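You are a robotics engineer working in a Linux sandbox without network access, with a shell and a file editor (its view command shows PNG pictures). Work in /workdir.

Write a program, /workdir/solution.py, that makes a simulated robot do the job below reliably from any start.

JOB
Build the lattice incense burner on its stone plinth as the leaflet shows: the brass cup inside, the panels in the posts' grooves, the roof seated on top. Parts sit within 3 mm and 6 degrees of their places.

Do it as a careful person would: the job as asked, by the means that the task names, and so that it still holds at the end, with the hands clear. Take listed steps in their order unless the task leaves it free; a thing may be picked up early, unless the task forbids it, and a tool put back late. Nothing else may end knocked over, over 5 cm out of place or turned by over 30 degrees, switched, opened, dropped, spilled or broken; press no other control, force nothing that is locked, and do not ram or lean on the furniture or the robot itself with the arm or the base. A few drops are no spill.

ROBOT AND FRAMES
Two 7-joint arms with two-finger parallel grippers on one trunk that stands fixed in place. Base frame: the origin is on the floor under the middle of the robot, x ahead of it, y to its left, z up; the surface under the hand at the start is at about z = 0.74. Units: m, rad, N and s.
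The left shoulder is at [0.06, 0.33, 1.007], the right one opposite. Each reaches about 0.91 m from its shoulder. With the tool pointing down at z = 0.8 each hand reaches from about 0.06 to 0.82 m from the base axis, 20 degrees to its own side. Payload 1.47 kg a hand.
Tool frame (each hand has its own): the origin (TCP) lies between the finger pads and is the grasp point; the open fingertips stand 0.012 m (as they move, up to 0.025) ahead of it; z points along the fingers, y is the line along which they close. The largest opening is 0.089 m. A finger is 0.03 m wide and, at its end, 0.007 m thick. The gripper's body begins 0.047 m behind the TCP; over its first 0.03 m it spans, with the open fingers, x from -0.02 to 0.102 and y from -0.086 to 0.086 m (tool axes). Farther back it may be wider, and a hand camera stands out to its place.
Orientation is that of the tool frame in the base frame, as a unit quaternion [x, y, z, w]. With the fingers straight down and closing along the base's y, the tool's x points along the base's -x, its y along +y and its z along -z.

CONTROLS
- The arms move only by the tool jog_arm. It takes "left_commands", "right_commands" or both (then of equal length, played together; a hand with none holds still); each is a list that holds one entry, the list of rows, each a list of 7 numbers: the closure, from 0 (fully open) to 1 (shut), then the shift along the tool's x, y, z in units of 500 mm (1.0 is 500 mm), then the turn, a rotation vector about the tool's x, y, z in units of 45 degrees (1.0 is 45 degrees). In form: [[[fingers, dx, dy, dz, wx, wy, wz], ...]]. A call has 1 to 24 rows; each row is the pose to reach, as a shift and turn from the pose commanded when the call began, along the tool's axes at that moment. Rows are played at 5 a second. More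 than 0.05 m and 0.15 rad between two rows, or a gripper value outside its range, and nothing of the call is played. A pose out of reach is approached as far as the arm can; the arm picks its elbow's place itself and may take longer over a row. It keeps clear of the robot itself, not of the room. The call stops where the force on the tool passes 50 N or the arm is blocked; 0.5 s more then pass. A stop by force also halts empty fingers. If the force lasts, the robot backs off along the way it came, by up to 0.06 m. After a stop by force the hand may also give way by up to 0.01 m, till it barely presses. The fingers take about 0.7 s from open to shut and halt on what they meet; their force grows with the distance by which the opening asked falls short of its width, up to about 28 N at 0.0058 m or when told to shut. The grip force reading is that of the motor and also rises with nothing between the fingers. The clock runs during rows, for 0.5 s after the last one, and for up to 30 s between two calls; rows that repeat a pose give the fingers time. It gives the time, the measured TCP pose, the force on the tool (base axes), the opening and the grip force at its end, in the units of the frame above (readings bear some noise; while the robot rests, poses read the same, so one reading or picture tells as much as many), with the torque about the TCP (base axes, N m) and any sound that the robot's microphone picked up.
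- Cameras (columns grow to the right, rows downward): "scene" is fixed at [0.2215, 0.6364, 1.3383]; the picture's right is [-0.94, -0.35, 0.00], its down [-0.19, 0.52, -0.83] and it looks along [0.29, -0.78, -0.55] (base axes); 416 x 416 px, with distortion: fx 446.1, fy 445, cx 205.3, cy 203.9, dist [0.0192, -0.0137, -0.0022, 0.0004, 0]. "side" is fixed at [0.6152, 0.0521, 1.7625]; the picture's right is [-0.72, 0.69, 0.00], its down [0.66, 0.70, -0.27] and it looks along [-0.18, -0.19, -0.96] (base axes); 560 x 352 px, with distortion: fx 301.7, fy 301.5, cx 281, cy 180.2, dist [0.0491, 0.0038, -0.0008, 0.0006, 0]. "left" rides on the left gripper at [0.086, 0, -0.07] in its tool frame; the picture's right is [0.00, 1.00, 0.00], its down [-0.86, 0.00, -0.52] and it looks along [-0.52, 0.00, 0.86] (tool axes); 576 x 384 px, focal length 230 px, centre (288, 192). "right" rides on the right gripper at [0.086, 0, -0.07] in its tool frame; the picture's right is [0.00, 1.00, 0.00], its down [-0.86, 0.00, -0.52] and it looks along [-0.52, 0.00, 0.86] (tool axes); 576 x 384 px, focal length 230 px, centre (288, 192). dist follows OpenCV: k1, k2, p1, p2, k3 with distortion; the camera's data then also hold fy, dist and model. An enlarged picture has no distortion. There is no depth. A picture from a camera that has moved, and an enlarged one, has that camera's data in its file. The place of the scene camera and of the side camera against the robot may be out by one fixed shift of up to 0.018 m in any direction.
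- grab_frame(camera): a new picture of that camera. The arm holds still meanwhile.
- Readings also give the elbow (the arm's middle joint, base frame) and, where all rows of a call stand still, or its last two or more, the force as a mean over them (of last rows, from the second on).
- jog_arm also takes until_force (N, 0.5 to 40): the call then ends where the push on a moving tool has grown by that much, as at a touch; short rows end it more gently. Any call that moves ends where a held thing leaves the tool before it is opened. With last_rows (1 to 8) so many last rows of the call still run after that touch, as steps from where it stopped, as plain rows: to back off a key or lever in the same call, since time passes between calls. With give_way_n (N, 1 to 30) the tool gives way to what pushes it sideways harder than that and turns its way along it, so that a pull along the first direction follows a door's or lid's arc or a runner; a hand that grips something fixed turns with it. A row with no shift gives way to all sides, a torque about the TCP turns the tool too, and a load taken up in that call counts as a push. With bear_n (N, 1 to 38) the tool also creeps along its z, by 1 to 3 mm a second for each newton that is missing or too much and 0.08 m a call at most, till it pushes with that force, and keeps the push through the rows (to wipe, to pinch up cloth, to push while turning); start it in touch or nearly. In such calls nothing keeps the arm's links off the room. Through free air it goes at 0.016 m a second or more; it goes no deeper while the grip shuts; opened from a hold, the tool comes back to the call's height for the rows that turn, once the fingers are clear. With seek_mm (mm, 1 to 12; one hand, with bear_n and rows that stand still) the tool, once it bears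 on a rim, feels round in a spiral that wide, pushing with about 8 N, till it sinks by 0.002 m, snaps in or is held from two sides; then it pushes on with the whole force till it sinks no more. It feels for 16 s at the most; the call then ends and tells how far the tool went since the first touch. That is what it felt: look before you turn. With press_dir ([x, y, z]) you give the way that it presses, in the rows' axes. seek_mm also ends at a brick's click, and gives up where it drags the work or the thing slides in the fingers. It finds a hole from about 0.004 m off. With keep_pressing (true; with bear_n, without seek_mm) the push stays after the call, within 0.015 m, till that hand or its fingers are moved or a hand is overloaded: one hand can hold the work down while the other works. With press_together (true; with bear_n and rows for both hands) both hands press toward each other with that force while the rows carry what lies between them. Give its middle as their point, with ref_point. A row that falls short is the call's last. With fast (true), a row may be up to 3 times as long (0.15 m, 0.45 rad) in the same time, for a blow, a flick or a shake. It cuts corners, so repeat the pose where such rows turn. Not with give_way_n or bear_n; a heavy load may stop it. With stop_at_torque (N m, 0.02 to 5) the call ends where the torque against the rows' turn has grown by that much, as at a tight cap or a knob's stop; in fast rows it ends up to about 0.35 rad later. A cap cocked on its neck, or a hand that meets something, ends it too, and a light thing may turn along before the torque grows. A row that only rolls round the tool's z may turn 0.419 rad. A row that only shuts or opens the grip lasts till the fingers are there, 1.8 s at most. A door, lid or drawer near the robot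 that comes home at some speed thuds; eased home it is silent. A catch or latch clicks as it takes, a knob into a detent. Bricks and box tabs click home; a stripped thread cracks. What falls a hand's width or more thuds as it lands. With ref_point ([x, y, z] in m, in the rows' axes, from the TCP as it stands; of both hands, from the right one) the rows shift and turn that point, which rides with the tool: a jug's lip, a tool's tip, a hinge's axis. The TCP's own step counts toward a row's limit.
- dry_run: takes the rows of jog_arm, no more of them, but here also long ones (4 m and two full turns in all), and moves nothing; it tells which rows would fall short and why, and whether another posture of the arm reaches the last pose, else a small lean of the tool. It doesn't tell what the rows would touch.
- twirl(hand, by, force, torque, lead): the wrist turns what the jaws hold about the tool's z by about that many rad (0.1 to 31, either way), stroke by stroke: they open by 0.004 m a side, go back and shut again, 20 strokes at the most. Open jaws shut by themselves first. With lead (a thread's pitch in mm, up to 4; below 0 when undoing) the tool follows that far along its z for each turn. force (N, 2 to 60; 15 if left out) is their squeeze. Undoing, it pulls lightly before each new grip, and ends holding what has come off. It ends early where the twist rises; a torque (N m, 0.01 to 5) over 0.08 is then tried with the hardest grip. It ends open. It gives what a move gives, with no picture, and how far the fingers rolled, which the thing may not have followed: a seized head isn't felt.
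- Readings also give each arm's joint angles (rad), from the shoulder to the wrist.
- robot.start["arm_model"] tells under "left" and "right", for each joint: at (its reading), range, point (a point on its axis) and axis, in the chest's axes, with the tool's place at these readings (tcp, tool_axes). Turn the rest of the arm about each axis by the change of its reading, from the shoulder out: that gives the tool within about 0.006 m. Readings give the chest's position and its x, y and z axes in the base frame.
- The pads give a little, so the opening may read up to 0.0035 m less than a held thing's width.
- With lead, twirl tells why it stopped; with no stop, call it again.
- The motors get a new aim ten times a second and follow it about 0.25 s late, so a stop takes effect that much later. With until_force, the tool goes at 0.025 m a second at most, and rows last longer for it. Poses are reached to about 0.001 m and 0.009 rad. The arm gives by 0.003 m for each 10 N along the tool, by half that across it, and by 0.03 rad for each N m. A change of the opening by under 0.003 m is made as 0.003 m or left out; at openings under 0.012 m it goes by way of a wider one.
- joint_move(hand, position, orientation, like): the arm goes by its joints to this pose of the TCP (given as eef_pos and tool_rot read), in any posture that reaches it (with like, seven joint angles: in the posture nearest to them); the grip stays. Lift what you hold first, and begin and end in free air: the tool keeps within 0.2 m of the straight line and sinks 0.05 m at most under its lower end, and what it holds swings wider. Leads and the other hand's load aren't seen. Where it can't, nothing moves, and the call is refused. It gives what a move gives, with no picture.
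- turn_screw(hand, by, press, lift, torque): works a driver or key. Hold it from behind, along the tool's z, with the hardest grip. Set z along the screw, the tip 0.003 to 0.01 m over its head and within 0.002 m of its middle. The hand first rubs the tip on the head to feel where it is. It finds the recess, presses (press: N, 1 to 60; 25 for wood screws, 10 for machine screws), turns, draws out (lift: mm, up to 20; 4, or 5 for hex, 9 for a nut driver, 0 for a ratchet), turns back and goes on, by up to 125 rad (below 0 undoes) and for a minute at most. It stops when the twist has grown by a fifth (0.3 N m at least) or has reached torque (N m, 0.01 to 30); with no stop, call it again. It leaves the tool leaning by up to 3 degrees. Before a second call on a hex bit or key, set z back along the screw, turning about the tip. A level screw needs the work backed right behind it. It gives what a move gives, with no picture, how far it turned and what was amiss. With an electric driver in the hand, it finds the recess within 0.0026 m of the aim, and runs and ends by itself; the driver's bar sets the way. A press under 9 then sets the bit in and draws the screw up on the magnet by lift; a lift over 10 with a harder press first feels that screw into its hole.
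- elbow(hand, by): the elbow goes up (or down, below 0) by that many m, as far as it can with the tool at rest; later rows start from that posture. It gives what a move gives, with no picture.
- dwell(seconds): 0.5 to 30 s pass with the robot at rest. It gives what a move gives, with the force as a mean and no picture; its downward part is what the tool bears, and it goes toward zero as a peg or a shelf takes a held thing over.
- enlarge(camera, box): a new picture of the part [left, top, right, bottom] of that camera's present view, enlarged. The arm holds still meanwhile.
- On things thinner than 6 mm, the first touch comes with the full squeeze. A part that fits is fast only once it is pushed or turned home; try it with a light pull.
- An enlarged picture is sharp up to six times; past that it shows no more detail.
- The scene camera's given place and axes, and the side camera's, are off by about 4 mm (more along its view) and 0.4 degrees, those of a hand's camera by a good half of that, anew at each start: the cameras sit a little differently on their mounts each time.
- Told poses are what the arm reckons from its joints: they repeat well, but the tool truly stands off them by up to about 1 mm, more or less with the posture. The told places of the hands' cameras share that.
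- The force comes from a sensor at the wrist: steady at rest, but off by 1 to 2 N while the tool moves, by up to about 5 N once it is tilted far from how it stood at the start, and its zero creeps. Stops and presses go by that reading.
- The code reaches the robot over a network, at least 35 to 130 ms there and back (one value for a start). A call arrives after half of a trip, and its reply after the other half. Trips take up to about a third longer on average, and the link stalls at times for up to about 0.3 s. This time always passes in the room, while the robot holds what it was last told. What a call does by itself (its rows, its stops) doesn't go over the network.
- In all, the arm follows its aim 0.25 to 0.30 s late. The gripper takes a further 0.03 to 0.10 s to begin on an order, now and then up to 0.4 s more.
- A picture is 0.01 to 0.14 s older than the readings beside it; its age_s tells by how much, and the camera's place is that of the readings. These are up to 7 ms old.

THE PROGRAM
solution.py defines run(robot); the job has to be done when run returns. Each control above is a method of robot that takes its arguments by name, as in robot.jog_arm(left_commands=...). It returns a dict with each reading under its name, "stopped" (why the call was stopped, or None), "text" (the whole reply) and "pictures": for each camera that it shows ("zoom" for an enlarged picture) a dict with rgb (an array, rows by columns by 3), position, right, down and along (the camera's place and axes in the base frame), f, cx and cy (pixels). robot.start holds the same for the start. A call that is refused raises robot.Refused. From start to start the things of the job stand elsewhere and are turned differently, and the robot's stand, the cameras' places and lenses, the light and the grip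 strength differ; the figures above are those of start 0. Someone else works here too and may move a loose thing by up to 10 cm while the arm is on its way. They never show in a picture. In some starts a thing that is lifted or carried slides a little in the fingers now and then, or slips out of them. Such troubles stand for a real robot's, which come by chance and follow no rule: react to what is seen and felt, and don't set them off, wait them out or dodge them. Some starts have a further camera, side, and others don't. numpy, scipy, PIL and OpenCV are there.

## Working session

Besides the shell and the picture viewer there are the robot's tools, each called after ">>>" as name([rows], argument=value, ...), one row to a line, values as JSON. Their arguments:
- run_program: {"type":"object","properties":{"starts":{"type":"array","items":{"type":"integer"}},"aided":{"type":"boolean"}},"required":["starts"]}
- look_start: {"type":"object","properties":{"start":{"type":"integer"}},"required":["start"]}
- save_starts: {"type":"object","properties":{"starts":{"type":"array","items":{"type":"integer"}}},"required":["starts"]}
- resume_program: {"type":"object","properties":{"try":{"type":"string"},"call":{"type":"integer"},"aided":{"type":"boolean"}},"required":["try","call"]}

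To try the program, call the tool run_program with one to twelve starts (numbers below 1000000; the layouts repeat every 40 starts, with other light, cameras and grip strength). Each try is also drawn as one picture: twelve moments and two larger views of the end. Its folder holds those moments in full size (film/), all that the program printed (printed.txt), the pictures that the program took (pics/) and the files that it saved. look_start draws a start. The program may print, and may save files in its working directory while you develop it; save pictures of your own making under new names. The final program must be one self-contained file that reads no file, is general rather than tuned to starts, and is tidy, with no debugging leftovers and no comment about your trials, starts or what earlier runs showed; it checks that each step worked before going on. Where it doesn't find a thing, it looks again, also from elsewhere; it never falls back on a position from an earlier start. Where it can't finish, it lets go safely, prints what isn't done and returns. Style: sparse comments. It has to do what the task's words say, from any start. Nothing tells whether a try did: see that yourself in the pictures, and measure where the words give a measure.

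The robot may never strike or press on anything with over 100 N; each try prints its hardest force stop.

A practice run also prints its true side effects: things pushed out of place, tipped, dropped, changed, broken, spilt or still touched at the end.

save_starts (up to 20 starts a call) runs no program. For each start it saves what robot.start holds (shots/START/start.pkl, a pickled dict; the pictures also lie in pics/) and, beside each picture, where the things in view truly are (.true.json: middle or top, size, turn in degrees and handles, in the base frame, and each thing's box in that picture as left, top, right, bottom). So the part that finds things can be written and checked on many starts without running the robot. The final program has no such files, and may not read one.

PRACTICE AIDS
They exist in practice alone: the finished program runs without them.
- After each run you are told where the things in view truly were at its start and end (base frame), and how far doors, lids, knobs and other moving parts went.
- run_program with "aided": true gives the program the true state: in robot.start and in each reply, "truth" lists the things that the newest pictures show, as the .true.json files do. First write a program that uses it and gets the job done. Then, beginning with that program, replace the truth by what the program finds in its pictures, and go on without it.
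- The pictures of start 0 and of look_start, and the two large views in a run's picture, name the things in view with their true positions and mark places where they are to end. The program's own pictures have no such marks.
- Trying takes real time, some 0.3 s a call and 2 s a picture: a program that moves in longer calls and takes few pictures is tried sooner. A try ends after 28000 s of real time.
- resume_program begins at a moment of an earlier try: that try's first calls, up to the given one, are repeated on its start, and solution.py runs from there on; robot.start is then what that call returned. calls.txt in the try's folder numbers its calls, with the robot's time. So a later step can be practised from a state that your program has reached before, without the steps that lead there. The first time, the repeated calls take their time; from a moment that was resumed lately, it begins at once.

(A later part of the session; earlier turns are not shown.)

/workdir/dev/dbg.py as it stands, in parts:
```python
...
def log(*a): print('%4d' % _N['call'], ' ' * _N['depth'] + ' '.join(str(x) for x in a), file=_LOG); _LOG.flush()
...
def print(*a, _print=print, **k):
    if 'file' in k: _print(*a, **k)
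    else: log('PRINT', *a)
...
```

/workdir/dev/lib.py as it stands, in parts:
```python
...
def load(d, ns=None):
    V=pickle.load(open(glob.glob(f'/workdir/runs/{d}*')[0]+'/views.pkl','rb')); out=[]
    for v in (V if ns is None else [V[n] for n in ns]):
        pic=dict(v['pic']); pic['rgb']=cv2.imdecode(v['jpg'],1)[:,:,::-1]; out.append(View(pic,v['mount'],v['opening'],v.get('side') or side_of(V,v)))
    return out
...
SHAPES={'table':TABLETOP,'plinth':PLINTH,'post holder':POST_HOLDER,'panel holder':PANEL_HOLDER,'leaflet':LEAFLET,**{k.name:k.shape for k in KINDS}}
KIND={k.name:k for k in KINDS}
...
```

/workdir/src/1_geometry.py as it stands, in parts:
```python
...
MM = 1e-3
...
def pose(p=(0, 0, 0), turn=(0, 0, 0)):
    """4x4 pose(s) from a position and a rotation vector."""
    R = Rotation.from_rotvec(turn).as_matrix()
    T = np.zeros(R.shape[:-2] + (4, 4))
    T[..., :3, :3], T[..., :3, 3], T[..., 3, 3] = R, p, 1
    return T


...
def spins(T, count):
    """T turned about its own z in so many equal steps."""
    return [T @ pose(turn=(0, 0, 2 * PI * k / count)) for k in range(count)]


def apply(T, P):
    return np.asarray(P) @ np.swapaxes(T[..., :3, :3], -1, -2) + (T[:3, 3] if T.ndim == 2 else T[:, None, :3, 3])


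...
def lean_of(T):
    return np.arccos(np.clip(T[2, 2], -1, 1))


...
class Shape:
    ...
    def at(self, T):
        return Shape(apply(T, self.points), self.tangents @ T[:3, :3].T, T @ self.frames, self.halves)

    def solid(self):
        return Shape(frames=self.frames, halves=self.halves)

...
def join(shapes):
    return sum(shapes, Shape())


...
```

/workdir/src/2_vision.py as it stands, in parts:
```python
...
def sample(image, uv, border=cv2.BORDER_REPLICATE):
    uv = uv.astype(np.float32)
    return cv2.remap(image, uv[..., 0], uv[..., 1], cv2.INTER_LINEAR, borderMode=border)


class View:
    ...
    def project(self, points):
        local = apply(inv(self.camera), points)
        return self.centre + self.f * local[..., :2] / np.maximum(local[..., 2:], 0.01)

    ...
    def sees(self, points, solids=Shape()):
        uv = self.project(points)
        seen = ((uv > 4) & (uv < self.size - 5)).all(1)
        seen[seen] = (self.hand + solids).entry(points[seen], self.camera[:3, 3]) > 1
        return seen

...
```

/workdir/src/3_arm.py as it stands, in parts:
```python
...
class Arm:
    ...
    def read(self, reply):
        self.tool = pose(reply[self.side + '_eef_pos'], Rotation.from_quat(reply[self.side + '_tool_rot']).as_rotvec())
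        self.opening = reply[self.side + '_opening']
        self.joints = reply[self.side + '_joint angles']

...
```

View /tmp/m.png

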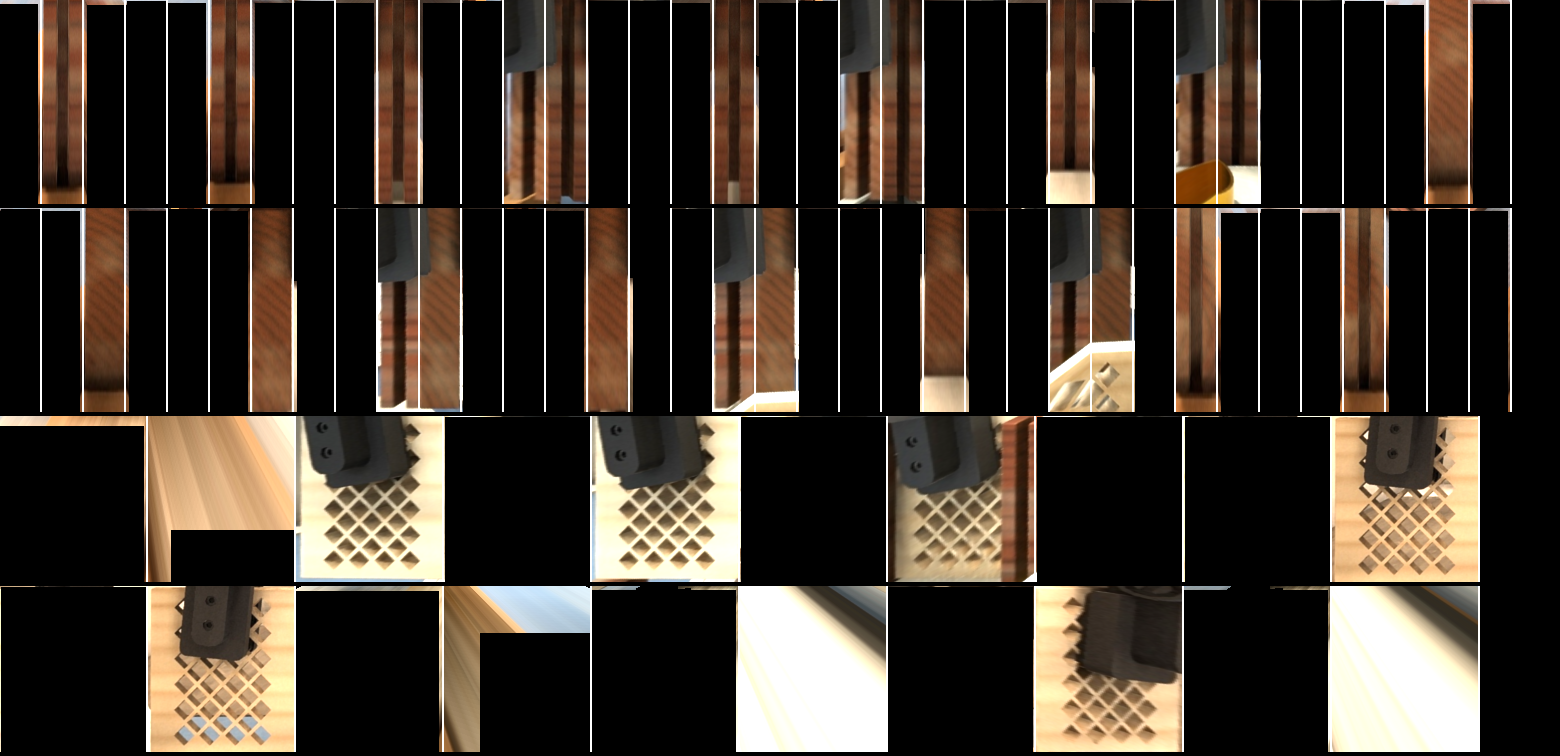

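```bash
cd /workdir; cat > dev/g2.py <<'E'
exec(open('/workdir/dev/lib.py').read())
def strips(hx,hy,us,H,n):
    z=np.arange(4,H-3,.5); out=[]
    for k,S in enumerate(spins(pose(),n)):
        for s in (-1,1):
            out.append([apply(S,np.c_[np.full(len(z),s*u),np.full(len(z),hy),z]*MM) for u in us])
    return np.array(out)
STR={'post':strips(10,10,(5.5,6.5,7.5),102,4),'panel':strips(36.5,2.5,(27,28.5,30),83,2)}
def grain(views,name,T,solids):
    L=STR[name]; P=apply(T,L.reshape(-1,3)); solids=solids+KIND[name].shape.at(T); total=0; wt=0
    for v in views:
        uv=v.project(P); rgb=np.log(sample(v.image,uv[None])[0]+8)
        tone=(rgb[:,0]-rgb[:,2] if MODE==0 else rgb[:,1] if MODE==1 else rgb[:,0]-rgb[:,1]).reshape(L.shape[:3]).mean(1)
        seen=v.sees(P,solids).reshape(L.shape[:3]).all(1)
        wide=norm(uv.reshape(*L.shape[:3],2)[:,0]-uv.reshape(*L.shape[:3],2)[:,2],axis=2)>1.5
        seen=ndimage.minimum_filter1d(seen&wide,9).astype(float)
        d=(tone-ndimage.gaussian_filter1d(tone*seen,SIG)/(ndimage.gaussian_filter1d(seen,SIG)+1e-6))
        total=total+np.clip(d,-CL,CL)*seen; wt=wt+seen
    return total/np.maximum(wt,1)
C=[]
for dd in sorted(glob.glob('/workdir/runs/02[345]*')):
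    d=dd.split('/')[-1]
    for k,c in enumerate(pickle.load(open(dd+'/cases.pkl','rb'))):
        if c['name'] in STR and c['spots'] and c['spots'][0]['found'][1]>.55:
            sp=c['spots'][0]; T=sp['found'][0]; kind=KIND[c['name']]; m=apply(T,kind.middle)
            t=min([t for t in sp['truth'] if c['name'] in t['name'] and 'holder' not in t['name']],key=lambda t:norm(t['centre']-m))
            if abs(np.degrees(lean_of(T))-t['tilt'])>abs(180-np.degrees(lean_of(T))-t['tilt']): T=T@kind.flips[1]
            C.append((d,k,c['name'],T,t['tilt'],load(d,sp['views']),join(SHAPES[n].at(X) for n,X in c['things']).solid()))
def corr(a,b): return (a*b).sum()/np.sqrt((a*a*(b!=0)).sum()*(b*b*(a!=0)).sum()+1e-9)
for MODE,SIG,CL in ((0,8,.08),(1,8,.08),(2,8,.05),(0,5,.05),(1,5,.05)):
  for name in STR:
    cs=[c for c in C if c[2]==name]; kind=KIND[name]
    G=[[[grain(c[5],name,S,c[6]) for S in spins(c[3]@f,kind.turns)] for f in kind.flips] for c in cs]
    refs=[i for i,c in enumerate(cs) if c[4]<10]; R=[]
    for i,c in enumerate(cs):
        for r in refs:
            if r!=i:
                a,b=[max(corr(G[r][0][0],g) for g in gs) for gs in G[i]]
                R.append((a,b,abs(c[4]-90)>4,i,r))
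    R=np.array(R); K=R[R[:,2]>0]; U=R[R[:,2]==0]
    agree=np.mean([max(np.mean(U[U[:,3]==i,0]>U[U[:,3]==i,1]),np.mean(U[U[:,3]==i,0]<U[U[:,3]==i,1])) for i in set(U[:,3])])
    print(MODE,SIG,name,len(cs),len(refs),'known right %.3f'%(K[:,0]>K[:,1]).mean(),'true',np.percentile(K[:,0],[5,50]),'false',np.percentile(K[:,1],[50,95]),'| flat agree %.3f'%agree,np.percentile(U[:,:2].max(1),[5,50]),np.percentile(U[:,:2].min(1),[50,95]))
E
python dev/g2.py
```

```text
Traceback (most recent call last):
  File "/workdir/dev/g2.py", line 28, in <module>
    C.append((d,k,c['name'],T,t['tilt'],load(d,sp['views']),join(SHAPES[n].at(X) for n,X in c['things']).solid()))
                                        ~~~~^^^^^^^^^^^^^^^
  File "<string>", line 16, in load
IndexError: list index out of range
```

```bash
cd /workdir; ls; wc -l src/*.py dev/*.py; cat src/1_geometry.py
```

```text
dev
pics
runs
shots
solution.py
src
src_v1
start0
tools_list.py
   207 src/1_geometry.py
   289 src/2_vision.py
   186 src/3_arm.py
   729 src/4_task.py
    16 dev/a4.py
    67 dev/base.py
    24 dev/c1.py
    21 dev/c2.py
    33 dev/c3.py
    11 dev/c4.py
    18 dev/c5.py
    39 dev/c6.py
    18 dev/c7.py
    34 dev/c8.py
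    23 dev/c9.py
   156 dev/dbg.py
     7 dev/dev.py
    31 dev/e1.py
    48 dev/e2.py
    30 dev/e3.py
    19 dev/e4.py
    44 dev/e5.py
    32 dev/e6.py
    10 dev/e7.py
    13 dev/eh.py
    13 dev/ev.py
    28 dev/g1.py
    42 dev/g2.py
    25 dev/h1.py
    19 dev/k1.py
    14 dev/k2.py
     9 dev/k3.py
    15 dev/k4.py
     9 dev/k5.py
    52 dev/k6.py
    29 dev/layouts.py
    40 dev/lib.py
    13 dev/mont.py
    13 dev/moved.py
     9 dev/q.py
     8 dev/s1.py
    10 dev/show.py
    19 dev/sum.py
    17 dev/t1.py
    16 dev/t2.py
    21 dev/t3.py
     8 dev/t4.py
     7 dev/t5.py
    41 dev/vis0.py
  2582 total
"""Builds the lattice incense burner: cup, four posts, four panels, roof.

Parts are found by matching their edges in the hand cameras' pictures. A held part and the place
it goes to are measured in the same picture, and every part is lowered by touch and then checked.
"""
import heapq
import itertools
from collections import namedtuple
from contextlib import suppress
from functools import cached_property

import cv2
import numpy as np
from numpy.linalg import inv, norm
from scipy import fft, ndimage
from scipy.spatial.transform import Rotation

PI = np.pi
MM = 1e-3
UP = np.array([0.0, 0.0, 1.0])
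TABLE = 0.74
CUBE = np.array([np.roll((s, a, b), k) for k in range(3) for a in (-1, 1) for b in (-1, 1) for s in np.linspace(-1, 1, 9)])


# ---------------------------------------------------------------- geometry

def pose(p=(0, 0, 0), turn=(0, 0, 0)):
    """4x4 pose(s) from a position and a rotation vector."""
    R = Rotation.from_rotvec(turn).as_matrix()
    T = np.zeros(R.shape[:-2] + (4, 4))
    T[..., :3, :3], T[..., :3, 3], T[..., 3, 3] = R, p, 1
    return T


def upright(p, yaw=0.0):
    return pose(p, (0, 0, yaw))


def spins(T, count):
    """T turned about its own z in so many equal steps."""
    return [T @ pose(turn=(0, 0, 2 * PI * k / count)) for k in range(count)]


def apply(T, P):
    return np.asarray(P) @ np.swapaxes(T[..., :3, :3], -1, -2) + (T[:3, 3] if T.ndim == 2 else T[:, None, :3, 3])


def raised(T, dz):
    return pose(UP * dz) @ T


def turn_of(T):
    return Rotation.from_matrix(T[:3, :3]).as_rotvec()


def yaw_of(T):
    return np.arctan2(T[1, 0], T[0, 0])


def lean_of(T):
    return np.arccos(np.clip(T[2, 2], -1, 1))


def wrap(angle, period=2 * PI):
    return (angle + period / 2) % period - period / 2


class Shape:
    """Points along the edges of a rigid thing, their directions, and boxes that fill it."""

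    def __init__(self, points=(), tangents=(), frames=(), halves=()):
        self.points = np.reshape(points, (-1, 3))
        self.tangents = np.reshape(tangents, (-1, 3))
        self.frames = np.reshape(frames, (-1, 4, 4))
        self.halves = np.reshape(halves, (-1, 3))

    def __add__(self, other):
        return Shape(*(np.concatenate(pair) for pair in zip(vars(self).values(), vars(other).values())))

    def at(self, T):
        return Shape(apply(T, self.points), self.tangents @ T[:3, :3].T, T @ self.frames, self.halves)

    def solid(self):
        return Shape(frames=self.frames, halves=self.halves)

    def hull(self):
        """Points along the edges of the boxes."""
        return apply(self.frames, CUBE * self.halves[:, None]).reshape(-1, 3)

    def middle(self):
        hull = self.hull()
        return (hull.min(0) + hull.max(0)) / 2

    def entry(self, points, eye):
        """After what share of its length each ray from the eye to a point meets a box."""
        back = inv(self.frames)
        start = apply(back, [eye])
        ray = apply(back, points) - start
        ray[np.abs(ray) < 1e-9] = 1e-9
        half = self.halves[:, None] - 0.15 * MM
        a, b = (-half - start) / ray, (half - start) / ray
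        enter, leave = np.minimum(a, b).max(2), np.maximum(a, b).min(2)
        return np.where((enter < leave) & (leave > 0), enter, np.inf).min(0, initial=np.inf)

    def distances(self, points):
        outside = np.abs(apply(inv(self.frames), points)) - self.halves[:, None]
        return norm(np.maximum(outside, 0), axis=2).min(0, initial=1.0)

    def near(self, other, reach):
        close = other.distances(self.frames[:, :3, 3]) < norm(self.halves, axis=1) + reach
        return Shape(frames=self.frames[close], halves=self.halves[close])

    def gap(self, other, enough=0.035):
        """Distance to the other shape, if it is less than enough."""
        a = self.near(other, enough)
        b = other.near(a, enough)
        return min(a.distances(b.hull()).min(initial=enough), b.distances(a.hull()).min(initial=enough))


def join(shapes):
    return sum(shapes, Shape())


def line(a, b, gap=2.0, trim=1.0):
    a, b = np.array(a, float), np.array(b, float)
    length = norm(b - a)
    count = max(1, int(length / gap))
    along = trim + (np.arange(count) + 0.5) / count * (length - 2 * trim)
    return Shape((a + np.outer(along, (b - a) / length)) * MM, np.tile((b - a) / length, (count, 1)))


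def outline(corners, z, gap=2.0):
    return join(line((*a, z), (*b, z), gap) for a, b in zip(corners, [*corners[1:], corners[0]]))


def rectangle(hx, hy, x=0, y=0):
    return [(x + hx, y + hy), (x - hx, y + hy), (x - hx, y - hy), (x + hx, y - hy)]


def circle(radius, z, count=48):
    a = np.arange(count) * 2 * PI / count
    return Shape(np.c_[radius * np.cos(a), radius * np.sin(a), np.full(count, z)] * MM, np.c_[-np.sin(a), np.cos(a), 0 * a])


def box(xs, ys, zs):
    spans = np.array([xs, ys, zs]) * MM
    return Shape(frames=pose(spans.mean(1)), halves=np.ptp(spans, axis=1) / 2)


def block(hx, hy, z0, z1):
    return box((-hx, hx), (-hy, hy), (z0, z1))


def prism(corners, height, gap):
    uprights = join(line((*c, 0), (*c, height), 4) for c in corners if np.abs(c).max() == np.abs(corners).max())
    return outline(corners, height, gap) + outline(corners, 0, gap) + uprights


# Sizes in mm; each origin is the middle of the underside. A post's grooves face its +x and +y.
POST = block(10, 10, 0, 102) + prism([(10, 10), (3, 10), (3, 5), (-3, 5), (-3, 10), (-10, 10), (-10, -10),
                                      (10, -10), (10, -3), (5, -3), (5, 3), (10, 3)], 102, 1.0)
PANEL = (block(36.5, 2.5, 0, 83) + prism(rectangle(36.5, 2.5), 83, 2.5)
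         + join(line((x, -2.5, z), (x, 2.5, z), 0.6) for x in (-36.5, 36.5) for z in (0, 83)))
CUP = (circle(20, 24) + circle(18.4, 24) + circle(20, 0, 24)
       + join(block(19, 5, 0, 23).at(upright((0, 0, 0), k * PI / 6)) for k in range(6)))
ROOF = (join(outline(rectangle(h, h), z, 4) + block(h, h, 0, z) for h, z in ((62, 13), (44, 20), (26, 27)))
        + outline(rectangle(62, 62), 0, 6) + block(12, 12, 27, 59))
CORNERS = [(1, 1), (1, -1), (-1, -1), (-1, 1)]
PLINTH = (block(64, 64, 0, 27) + outline(rectangle(64, 64), 27.5, 5) + circle(21.5, 27.5, 24)
          + join(outline(rectangle(10.5, 10.5, 42 * i, 42 * j), 27) for i, j in CORNERS))
POST_HOLDER = block(125, 22, 0, 20) + outline(rectangle(125, 22), 20, 5)
PANEL_HOLDER = block(88, 47, 0, 26) + outline(rectangle(88, 47), 26, 5)
LEAFLET = (box((0, 6), (-210, 210), (0, 328)) + line((0, -210, 0), (0, 210, 0), 8)
           + join(line((0, y, 0), (0, y, 200), 6) for y in (-210, 210))).at(pose(turn=(0, 0.63, 0)))
TABLETOP = block(2000, 2000, -50, 0)
POST_SLOTS = [upright((x * MM, 0, 6 * MM)) for x in (-97.5, -32.5, 32.5, 97.5)]
PANEL_SLOTS = [upright((x * MM, 0, 6 * MM), PI / 2) for x in (-66, -22, 22, 66)]

# Where the parts belong, in the plinth's frame.
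CUP_SEAT = upright((0, 0, 22 * MM))
POST_SEATS = [upright(np.array([42 * i, 42 * j, 10]) * MM, np.arctan2(-j, -i) - PI / 4) for i, j in CORNERS]
PANEL_SEATS = [upright((0, 0, 0), -k * PI / 2) @ upright((42 * MM, 0, 28 * MM), PI / 2) for k in range(4)]
ROOF_SEAT = upright((0, 0, 106 * MM))

# The hand, in its tool frame.
CAMERA = pose((0.0856, 0, -0.07), (0, -0.5438, 0)) @ upright((0, 0, 0), PI / 2)
OPEN = 0.0888
FINGER_EDGES = [join(line((x0, s * y0, z0), (x1, s * y1, z1), 0.9, 0) for x0, y0, z0, x1, y1, z1 in (
    (-10, 44.4, 10.65, 10, 44.4, 10.71), (-13.35, 44.12, -12, -13.35, 44.12, 7),
    (18.09, 50.22, -3, 18.09, 50.2, 8), (9.03, 57.99, -20, 9.03, 57.93, -9))) for s in (-1, 1)]


def fingertip(opening):
    """How far the fingertips stand ahead of the TCP."""
    return np.sqrt(0.057 ** 2 - (opening / 2 - 0.006) ** 2) - 0.031


def hand(opening):
    w, tip = opening / 2 / MM, fingertip(opening) / MM
    links = ((15.5, w, w + 6.5, tip - 41, tip), (9, w, w + 13, tip - 45, tip - 6), (15, min(w + 2, 14), w + 20, -50, tip - 36),
             (7, w + 13, w + 32, tip - 60, tip - 42), (7, w + 30, w + 50, tip - 90, tip - 55))
    return (join(box((-x, x), (s * y0, s * y1), zs) for x, y0, y1, *zs in links for s in (-1, 1))
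            + box((-24, 31), (-53, 53), (-100, -45)))


HOUSING = (box((-39, 39), (-55, 55), (-205, -85)) + box((-56, -30), (-17, 17), (-119, -80)) + box((28, 85), (-8, 8), (-128, -84))
           + box((68, 112), (-19, 19), (-104, -56)) + block(120, 120, -300, -205))
```

```bash
cd /workdir; cat src/2_vision.py
```

```text
# ---------------------------------------------------------------- vision

def ridges(image):
    """Edge field: its angle is twice that of the edge's normal, its length goes to 1 with contrast."""
    log = np.log(image + 25)
    gradient = cv2.Sobel(log, -1, 1, 0, scale=1 / 8) + 1j * cv2.Sobel(log, -1, 0, 1, scale=1 / 8)
    doubled = (gradient ** 2).sum(2)
    return (doubled / (np.abs(doubled) + 0.06 ** 2)).astype(np.complex64)


def sample(image, uv, border=cv2.BORDER_REPLICATE):
    uv = uv.astype(np.float32)
    return cv2.remap(image, uv[..., 0], uv[..., 1], cv2.INTER_LINEAR, borderMode=border)


class View:
    def __init__(self, picture, mount, opening, side):
        self.side, told = side, pose(picture['position'])
        told[:3, :3] = Rotation.from_matrix(np.array([picture[k] for k in ('right', 'down', 'along')]).T).as_matrix()
        self.tool = told @ inv(CAMERA)
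        self.camera = told @ mount
        self.hand = hand(opening).at(self.tool)
        self.f, self.centre = picture['f'], np.array([picture['cx'], picture['cy']]) - 0.5
        self.image = cv2.GaussianBlur(picture['rgb'].astype(np.float32), (0, 0), 0.7)
        self.size = np.array(self.image.shape[1::-1])

    def project(self, points):
        local = apply(inv(self.camera), points)
        return self.centre + self.f * local[..., :2] / np.maximum(local[..., 2:], 0.01)

    def depth(self, points):
        return (points - self.camera[:3, 3]) @ self.camera[:3, 2]

    def directions(self, points, tangents):
        uv = self.project(points)
        step = self.project(points + 0.1 * MM * tangents) - uv
        return uv, step / (norm(step, axis=-1, keepdims=True) + 1e-12)

    def pixel(self, points):
        """Metres per pixel at these points."""
        return np.median(np.abs(self.depth(points))) / self.f

    def sees(self, points, solids=Shape()):
        uv = self.project(points)
        seen = ((uv > 4) & (uv < self.size - 5)).all(1)
        seen[seen] = (self.hand + solids).entry(points[seen], self.camera[:3, 3]) > 1
        return seen

    def edges(self, points, tangents, reach):
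        """The strongest edge within reach pixels of each point: place, normal and weight."""
        uv, along = self.directions(points, tangents)
        normal = along[:, ::-1] * [1, -1]
        steps = np.arange(-reach - 1, reach + 1.01, 0.5)
        profile = np.mean([sample(self.image, (uv + k * along)[:, None] + steps[:, None] * normal[:, None])
                           for k in (-1.5, 0, 1.5)], axis=0)
        slope, steps = norm(profile[:, 2:] - profile[:, :-2], axis=2), steps[1:-1]
        peak = np.clip(slope.argmax(1), 1, len(steps) - 2)
        a, b, c = (slope[np.arange(len(uv)), peak + k] for k in (-1, 0, 1))
        found = (b >= a) & (b >= c)
        offset = steps[peak] + found * 0.25 * (a - c) / np.minimum(a - 2 * b + c, -1e-6)
        return uv + offset[:, None] * normal, normal, found * b ** 2 / (b ** 2 + 25)


def visible(views, shape, T, solids):
    placed = shape.at(T)
    masks = [(view, view.sees(placed.points, placed + solids)) for view in views]
    return [(view, shape.points[seen], shape.tangents[seen]) for view, seen in masks if seen.sum() > 5]


def matcher(views, shape, T, solids, pixel, most=400):
    """A measure of poses near T: how well the edges that are in sight match the pictures, -1 to 1."""
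    parts = []
    for view, points, tangents in visible(views, shape, T, solids):
        scale = min(1.0, view.pixel(apply(T, points)) / pixel)
        field = ridges(cv2.resize(view.image, None, fx=scale, fy=scale, interpolation=cv2.INTER_AREA))
        stride = 1 + len(points) // most
        parts.append((view, points[::stride], tangents[::stride], scale, np.dstack([field.real, field.imag]), len(points)))

    def measure(poses):
        total = np.zeros(len(poses))
        for view, points, tangents, scale, field, count in parts:
            uv, along = view.directions(apply(poses, points), tangents @ poses[:, :3, :3].swapaxes(1, 2))
            e, (u, v) = sample(field, (uv + 0.5) * scale - 0.5), np.moveaxis(along, 2, 0)
            total -= (e[..., 0] * (u * u - v * v) + e[..., 1] * 2 * u * v).mean(1) * count
        return total / max(sum(part[-1] for part in parts), 25)

    return lambda poses: np.concatenate([measure(poses[k:k + 2000]) for k in range(0, len(poses), 2000)])


def levers(offsets):
    """How far points move for each unit of the three shifts and the three turns."""
    return np.array([1, 1, 1] + [np.percentile(norm(np.delete(offsets, k, 1), axis=1), 80) for k in range(3)])


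def search(views, shape, T, spans, solids=Shape(), frame=None, step=1.5 * MM):
    """The best pose on a grid round T; spans are three shifts and three turns in frame's axes."""
    frame = T if frame is None else frame
    counts = np.ceil(spans * levers(apply(inv(frame) @ T, shape.points)) / step).astype(int)
    grid = np.stack(np.meshgrid(*(np.linspace(-s, s, 1 + 2 * n) for s, n in zip(spans, counts))), -1).reshape(-1, 6)
    candidates = frame @ pose(grid[:, :3], grid[:, 3:]) @ inv(frame) @ T
    return candidates[matcher(views, shape, T, solids, step * 0.6, 120)(candidates).argmax()]


def solve(residuals, weights, x, sigmas):
    """Robust least squares with a prior round zero; residuals are in units of their noise."""
    for _ in range(4):
        r = residuals(x)
        J = np.array([(residuals(x + 1e-6 * e) - r) / 1e-6 for e in np.eye(len(x))]).T
        w = weights / (1 + r ** 2)
        x = x - np.linalg.solve(J.T @ (J * w[:, None]) + np.diag(sigmas ** -2), J.T @ (w * r) + x / sigmas ** 2)
    return x


def fit(views, shape, T, sigmas, solids=Shape(), frame=None):
    """Refines T on the edges; sigmas say how far it may be off. Returns the pose and how well it matches."""
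    frame = T if frame is None else frame
    sigmas, x = np.array(sigmas) + 1e-5, np.zeros(6)

    def moved(x):
        return frame @ pose(x[:3], x[3:]) @ inv(frame) @ T

    for reach in (1.8 * MM, 1.0 * MM, 0.6 * MM):
        now, found = moved(x), []
        for view, points, tangents in visible(views, shape, now, solids):
            pixel = view.pixel(apply(now, points))
            uv, normal, weight = view.edges(apply(now, points), tangents @ now[:3, :3].T, max(1.5, round(reach / pixel)))
            # Errors are shared along an edge, so a picture counts as a few points only.
            found.append((view, points, max(0.5, 0.35 * reach / pixel), uv, normal, weight * min(1, 24 / len(points))))
        if not found:
            return T, 0.0

        def residuals(x):
            M = moved(x)
            return np.concatenate([((view.project(apply(M, points)) - uv) * normal).sum(1) / noise
                                   for view, points, noise, uv, normal, _ in found])

        x = solve(residuals, np.concatenate([f[-1] for f in found]), x, sigmas)
    return moved(x), matcher(views, shape, moved(x), solids, 0.6 * MM)(moved(x)[None])[0]


def sweep(views, shape, period, centre, radius, count=6):
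    """Likely poses of a thing that stands on the table, from its level edges, best first."""
    cell, n = 1.5 * MM, 8 * int(radius / (6 * MM) + 1)
    corner = np.array(centre[:2]) - cell * (n - 2) / 2
    xy = corner + cell * (np.stack(np.meshgrid(np.arange(n), np.arange(n)), -1) - 0.5)
    level = (shape.tangents[:, 2] == 0) & (shape.points[:, 2] > 0.01) & (shape.entry(shape.points, UP * 100) > 1)
    heights = np.round(shape.points[:, 2] / MM + 0.25)
    layers = []
    for z in np.unique(heights[level]):
        plane = np.dstack([xy, np.full((n, n), TABLE + z * MM)])
        total, weight = 0, 0
        for view in views:
            seen = view.sees(plane[4::8, 4::8].reshape(-1, 3)).reshape(n // 8, -1).astype(np.float32)
            seen = cv2.resize(cv2.erode(seen, None), (n // 2, n // 2))
            field = ridges(sample(view.image, view.project(plane)))
            total, weight = total + seen * field.reshape(n // 2, 2, -1, 2).mean((1, 3)), weight + seen
        layers.append((level & (heights == z), fft.fft2(total / np.maximum(weight, min(2, len(views))))))
    yaws = np.arange(0, period, 3.5 * MM / norm(shape.points[:, :2], axis=1).max())
    best, best_yaw = np.full((n // 2, n // 2), -np.inf), np.zeros((n // 2, n // 2))
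    for yaw in yaws:
        turned, spectrum = shape.at(upright((0, 0, 0), yaw)), 0
        for chosen, field in layers:
            kernel = np.zeros_like(field)
            u, v = np.round(turned.points[chosen, :2] / (2 * cell)).astype(int).T % (n // 2)
            np.add.at(kernel, (v, u), -(turned.tangents[chosen, :2] @ [1, 1j]) ** 2)
            spectrum = spectrum + field * fft.fft2(kernel).conj()
        score = fft.ifft2(spectrum).real
        best_yaw[score > best] = yaw
        best = np.maximum(best, score)
    poses = []
    for _ in range(count):
        v, u = np.unravel_index(best.argmax(), best.shape)
        poses.append(upright((*(corner + 2 * cell * np.array([u, v])), TABLE), best_yaw[v, u]))
        best[max(v - 8, 0):v + 9, max(u - 8, 0):u + 9] = -np.inf
    return poses


def colour(views, points):
    """Mean colour at these points, scaled to a sum of one."""
    seen = [sample(view.image, view.project(points[view.sees(points)])[None])[0] for view in views if view.sees(points).any()]
    mean = np.concatenate(seen).mean(0) + 1 if seen else np.ones(3)
    return mean / mean.sum()


def upturned(views, T, solids):
    """Whether the cup lies the other way round than T has it: its bottom is evenly shaded, its inside is not."""
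    disc, votes = join(circle(radius, 0, 16) for radius in (4, 8, 12, 15.5)).points, 0
    ramp = np.c_[disc[:, :2], np.ones(len(disc))]
    for view, (z, mouth) in itertools.product(views, ((24 * MM, True), (0, False))):
        points, ray = apply(T, disc + z * UP), apply(inv(T), view.camera[:3, 3]) - z * UP
        if view.sees(points, CUP.at(T) + solids).all() and abs(ray[2]) > 0.3 * norm(ray):
            shade = np.log(sample(view.image, view.project(points)[None])[0, :, 1] + 8)
            even = np.std(shade - ramp @ np.linalg.lstsq(ramp, shade, rcond=None)[0]) < 0.06
            votes += 1 if even == mouth else -1
    return votes > 0


class Colours:
    """The colours of things, learnt from pictures in which their places are known. The first thing is the table."""

    def __init__(self, views, things):
        layouts = [self.layout(view, things)[0] for view in views]
        self.casts = {side: np.median(np.concatenate([self.logs(view)[owner == 0] for view, owner in zip(views, layouts)
                                                      if view.side == side]), axis=0) for side in ('left', 'right')}
        counts = {thing.name: np.zeros((64, 64, 20)) for thing in things}
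        for view, owner in zip(views, layouts):
            for k, thing in enumerate(things):
                inside = ndimage.binary_erosion(owner == k)
                np.add.at(counts[thing.name], tuple(b[inside] for b in self.bins(view)), 1)
        self.palettes = {name: ndimage.gaussian_filter(count / (count.sum() + 1), 1.8) for name, count in counts.items()}

    @staticmethod
    def logs(view):
        return np.log(view.image[::2, ::2] + 8)

    def bins(self, view):
        red, green, blue = np.moveaxis(self.logs(view) - self.casts[view.side], 2, 0)
        scales = (25 * (red - green + 0.6), 63), (25 * (blue - green + 2), 63), (4 * (red + green + blue + 8) / 3, 19)
        return tuple(np.clip(value, 0, top).astype(int) for value, top in scales)

    @staticmethod
    def layout(view, things):
        """For every other pixel: which of the things it should show, if any, and at what depth."""
        rows, columns = view.image[::2, ::2].shape[:2]
        plane = (2 * np.dstack(np.indices((rows, columns))[::-1]).reshape(-1, 2) - view.centre) / view.f
        rays = apply(view.camera, np.c_[plane, np.ones(len(plane))])
        depths = [solid.entry(rays, view.camera[:3, 3]) for solid in [thing.placed() for thing in things] + [view.hand]]
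        depths = np.reshape(depths + [np.full(len(rays), 9)], (-1, rows, columns))
        return depths.argmin(0), depths.min(0)

    def clue(self, views, things, name, hidden=0.0):
        """A measure of points, -1 to 1: how much more they look like the named thing than like what is known."""
        maps = []
        for view in views:
            bins, (owner, depth) = self.bins(view), self.layout(view, things)
            own = self.palettes[name][bins]
            known = np.max([self.palettes[thing.name][bins] * ndimage.binary_dilation(owner == k, iterations=2)
                            for k, thing in enumerate(things)], axis=0)
            maps.append(np.dstack([(own - known) / (own + known + 2e-5), depth]).astype(np.float32))

        def measure(points):
            total = 0
            for view, layers in zip(views, maps):
                found = sample(layers, view.project(points) / 2, cv2.BORDER_CONSTANT)
                total = total + np.where(view.depth(points) < found[..., 1] + MM, found[..., 0], hidden)
            return total / len(views)

        return measure


def climb(measure, poses, shape, step, rounds, random):
    """Improves each pose by ever smaller random steps; returns them best first."""
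    middle = shape.middle()
    for scale in np.geomspace(step, step / 8, rounds):
        steps = random.normal(size=(48, 6)) * random.integers(0, 2, (48, 6)) * scale / levers(shape.points - middle)
        steps[0] = 0
        candidates = poses[:, None] @ pose(middle) @ pose(steps[:, :3], steps[:, 3:]) @ pose(-middle)
        values = measure(candidates.reshape(-1, 4, 4)).reshape(len(poses), -1)
        poses = candidates[np.arange(len(poses)), values.argmax(1)]
    return poses[np.argsort(-values.max(1))]


def find_pose(views, shape, clue, spot, solids, last):
    """The pose of a thing that lies anyhow near the spot, how well its edges match, and how well its colour does."""
    random, middle = np.random.default_rng(0), shape.middle()
    inside = apply(shape.frames, random.uniform(-1, 1, (60 // len(shape.frames), 3)) * shape.halves[:, None]).reshape(-1, 3)

    def filled(poses):
        return clue(apply(poses, inside)).mean(1)

    def fitted(T):
        T, match = fit(views, shape, T, (2 * MM,) * 3 + (0.05,) * 3, solids, T @ pose(middle))
        return T, match, filled(T[None])[0]

    def refined(T):
        edges = matcher(views, shape, T, solids, 1.2 * MM, 80)
        return fitted(climb(lambda poses: edges(poses) + filled(poses), T[None], shape, 4 * MM, 16, random)[0])

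    def ranked(finds):
        return sorted(finds, key=lambda found: -found[1] - found[2] - 0.05 * found[0][2, 2])

    anyhow = pose(spot + random.normal(0, 0.02, (4000, 3)), Rotation.random(4000, 0).as_rotvec()) @ pose(-middle)
    anyhow = climb(filled, anyhow[np.argsort(-filled(anyhow))[:24]], shape, 0.012, 20, random)
    finds = ranked(map(refined, [*anyhow[:12], *sweep(views, shape, PI, spot, 0.14, 2), last]))
    best = ranked(finds[:1] + [refined(found[0]) for found in finds[:4]])[0]
    turns = np.r_[np.eye(3), -np.eye(3), 2 * np.eye(3)] * PI / 2
    return ranked([best] + [fitted(best[0] @ pose(middle, turn) @ pose(-middle)) for turn in turns])[0]
```

```bash
cd /workdir; cat src/3_arm.py
```

```text
# ---------------------------------------------------------------- arms

class Trouble(Exception):
    """A step did not work; the message says which."""


def pointing(p, heading, tilt):
    """Tool pose with the camera toward heading and the fingers tilted that way from straight down."""
    return upright(p, heading) @ pose(turn=(0, -tilt, 0)) @ np.diag([1.0, -1, -1, 1])


def heading_of(T):
    return np.arctan2(T[0, 1], -T[1, 1])


class Arm:
    STRETCH = 0.64
    TWIST = 2.5
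    POSTURE = [-1.4, 0.5, 0.8, 1.9, -0.3, 1.2, -0.5]

    def __init__(self, robot, side):
        self.robot, self.side, self.sign = robot, side, 1 if side == 'left' else -1
        self.shoulder = np.array(robot.start['chest position']) + [0.06, 0.33 * self.sign, 0]
        self.rest = pointing((0.48, 0.62 * self.sign, 1.08), 0, 0.3)
        self.mount, self.calibrated, self.closure = np.eye(4), False, 0.0
        self.read(robot.start)
        self.aim, self.settled = self.tool, 1

    def call(self, control, **arguments):
        try:
            return getattr(self.robot, control)(**arguments)
        except self.robot.Refused as refusal:
            raise Trouble(f'{control} was refused: {refusal}') from None

    def read(self, reply):
        self.tool = pose(reply[self.side + '_eef_pos'], Rotation.from_quat(reply[self.side + '_tool_rot']).as_rotvec())
        self.opening = reply[self.side + '_opening']
        self.joints = reply[self.side + '_joint angles']

    def bearing(self, p):
        return np.arctan2(*(p - self.shoulder)[1::-1])

    def twist(self, T):
        return wrap(heading_of(T) - self.bearing(T[:3, 3]))

    def stretch(self, T):
        """Distance from the shoulder to the wrist's middle."""
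        d = T[:3, 3] - 0.247 * T[:3, 2] - self.shoulder
        along = d @ T[:3, 2]
        return np.hypot(along, norm(d - along * T[:3, 2]) - 0.076)

    def strain(self, T, lift=0.0):
        """How awkward it is to be at T and up to lift above it."""
        tilt, slope = np.arctan2(T[2, 0], -T[2, 2]), T[2, 1]
        if not -0.75 < tilt < 1.1 or abs(slope) > 0.93:
            return np.inf
        stretch, twist = max(self.stretch(T), self.stretch(raised(T, lift))), self.twist(T)
        if stretch > self.STRETCH or abs(twist) > self.TWIST:
            return np.inf
        return 0.04 * twist ** 2 + 4 * max(0, stretch - 0.6, 0.36 - stretch) + (stretch + abs(tilt - 0.1) + tilt ** 2 + slope ** 2) / 2

    def within_reach(self, T):
        inward = upright((0, 0, 0), self.bearing(T[:3, 3]))[:3, 0] * -0.005
        for _ in range(40):
            if self.stretch(T) <= self.STRETCH:
                break
            T = pose(inward) @ T
        return T

    def over(self, point, distance, tilt=0.5, heading=None):
        """Tool pose that has the camera look at the point."""
        T = pointing(point, self.bearing(point) if heading is None else heading, tilt)
        return self.within_reach(T @ pose(-CAMERA[:3, 3] - distance * CAMERA[:3, 2]))

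    def way(self, start, goal, step):
        """Poses from start to goal; the hand turns the way that its last joint allows."""
        twist = self.twist(start)
        if abs(twist) > self.TWIST + 0.1 and twist * self.sign * self.joints[6] < 0:
            twist -= 2 * PI * np.sign(twist)
        first, last = self.bearing(start[:3, 3]) + twist, self.bearing(goal[:3, 3]) + self.twist(goal)
        a, b = upright((0, 0, 0), -first) @ start, upright((0, 0, 0), -last) @ goal
        lean, shift = turn_of(b @ inv(a)), goal[:3, 3] - start[:3, 3]
        count = int(max(norm(shift) / step, (abs(last - first) + norm(lean)) / min(0.14, 5 * step))) + 1
        poses = [upright((0, 0, 0), first + s * (last - first)) @ pose(turn=s * lean) @ a for s in np.arange(1, count + 1) / count]
        for k, T in enumerate(poses):
            T[:3, 3] = start[:3, 3] + (k + 1) / count * shift
        return poses

    def commands(self, poses):
        steps = inv(self.aim) @ np.array(poses)
        rows = [[self.closure, *(T[:3, 3] / 0.5).tolist(), *(turn_of(T) / (PI / 4)).tolist()] for T in steps]
        return {self.side + '_commands': [rows]}

    def can_follow(self, route):
        """Whether the joints, as they stand, let the tool pass through all these poses."""
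        poses = []
        for a, b in zip([self.aim, *route], route):
            leg = self.way(a, b, 0.1)
            poses += leg[::-1 - (len(leg) - 1) // (24 // len(route))][::-1]
        return 'short' not in self.call('dry_run', **self.commands(poses))['text']

    def wound(self):
        return self.joints[5] < 0 or abs(self.joints[4]) > 2

    def unwind(self):
        """Goes to the rest pose in the posture that leaves every joint room."""
        turn = Rotation.from_matrix(self.rest[:3, :3]).as_quat()
        with suppress(Trouble):
            self.read(self.call('joint_move', hand=self.side, position=self.rest[:3, 3].tolist(), orientation=turn.tolist(), like=self.POSTURE))
        self.aim, self.settled = self.tool, 1

    def play(self, poses, **options):
        """Plays the poses as rows. Returns why it stopped early, or None."""
        for k in range(0, len(poses), 24):
            reply = self.call('jog_arm', **self.commands(poses[k:k + 24]), **options)
            self.read(reply)
            self.aim = poses[k:k + 24][-1]
            if reply['stopped']:
                self.aim, self.settled = self.tool, 1
                return reply['stopped']
        return None

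    def move(self, goal, step=0.04, touch=None):
        """Moves in a line; with touch (N) it returns whether it met something."""
        poses = self.way(self.aim, goal, step)
        if touch:
            return bool(self.play(poses, until_force=touch))
        stopped = self.play(poses + poses[-1:])
        if stopped:
            raise Trouble(f'the {self.side} arm {stopped}')
        # Rows count from the commanded pose, which can't be read: it is averaged from the measured ones.
        error = inv(self.aim) @ self.tool
        if norm(error[:3, 3]) > 0.015 or norm(turn_of(error)) > 0.1:
            self.aim, self.settled = self.tool, 1
            raise Trouble(f'the {self.side} arm fell short')
        self.settled = 1 if norm(error[:3, 3]) > 3 * MM else min(self.settled + 1, 4)
        self.aim = self.aim @ pose(error[:3, 3] / self.settled, turn_of(error) / self.settled)
        return False

    def grip(self, opening):
        closure = float(np.clip(1 - opening / OPEN, 0, 1))
        if closure != self.closure:
            self.closure = closure
            self.play([self.aim] * 3)

    def look(self, points=None, margin=0.012):
        """A picture, enlarged to the points and a margin round them."""
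        if points is None:
            picture = self.call('grab_frame', camera=self.side)['pictures'][self.side]
        else:
            local = apply(inv(self.tool @ CAMERA), points)
            depth = np.maximum(local[:, 2:], 0.02)
            low, high = (230 * (local[:, :2] - margin) / depth).min(0), (230 * (local[:, :2] + margin) / depth).max(0)
            size = np.array([3, 2]) * int(np.clip(((high - low) / [3, 2]).max(), 32, 190))
            corner = np.clip([288, 192] + (low + high - size) / 2, 0, [576, 384] - size).astype(int)
            picture = self.call('enlarge', camera=self.side, box=[*corner.tolist(), *(corner + size).tolist()])['pictures']['zoom']
        view = View(picture, self.mount, self.opening, self.side)
        self.tool = view.tool
        return view

    def calibrate(self):
        """Finds how the camera truly sits, from the outlines of the open fingers."""
        views = [self.look(apply(self.tool, [(0, 0.047 * s, 0)]), 0.02) for s in (-1, 1)]
        x = np.zeros(7)

        def offsets(view, edges, x):
            view.camera = CAMERA @ pose(x[:3], x[3:6])
            return view.project(edges.points)

        for reach in (50, 25, 10, 5, 3, 3):
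            found = []
            for view, edges in zip(views, FINGER_EDGES):
                outward = offsets(view, edges, x) - view.project(np.array([(0.005, np.sign(edges.points[0, 1]) * 0.047, 0)]))
                uv, normal, weight = view.edges(edges.points, edges.tangents, reach)
                found.append((view, edges, uv, normal, np.sign((outward * normal).sum(1)), weight))

            def residuals(x):
                return np.concatenate([(((offsets(view, edges, x) - uv) * normal).sum(1) + x[6] * side) / (0.15 * reach)
                                       for view, edges, uv, normal, side, _ in found])

            x = solve(residuals, np.concatenate([f[-1] for f in found]), x, np.array([9 * MM] * 3 + [0.011] * 3 + [1.5]))
        self.calibrated = np.median(np.abs(residuals(x))) < 1.2
        if self.calibrated:
            self.mount = pose(x[:3], x[3:6])
```

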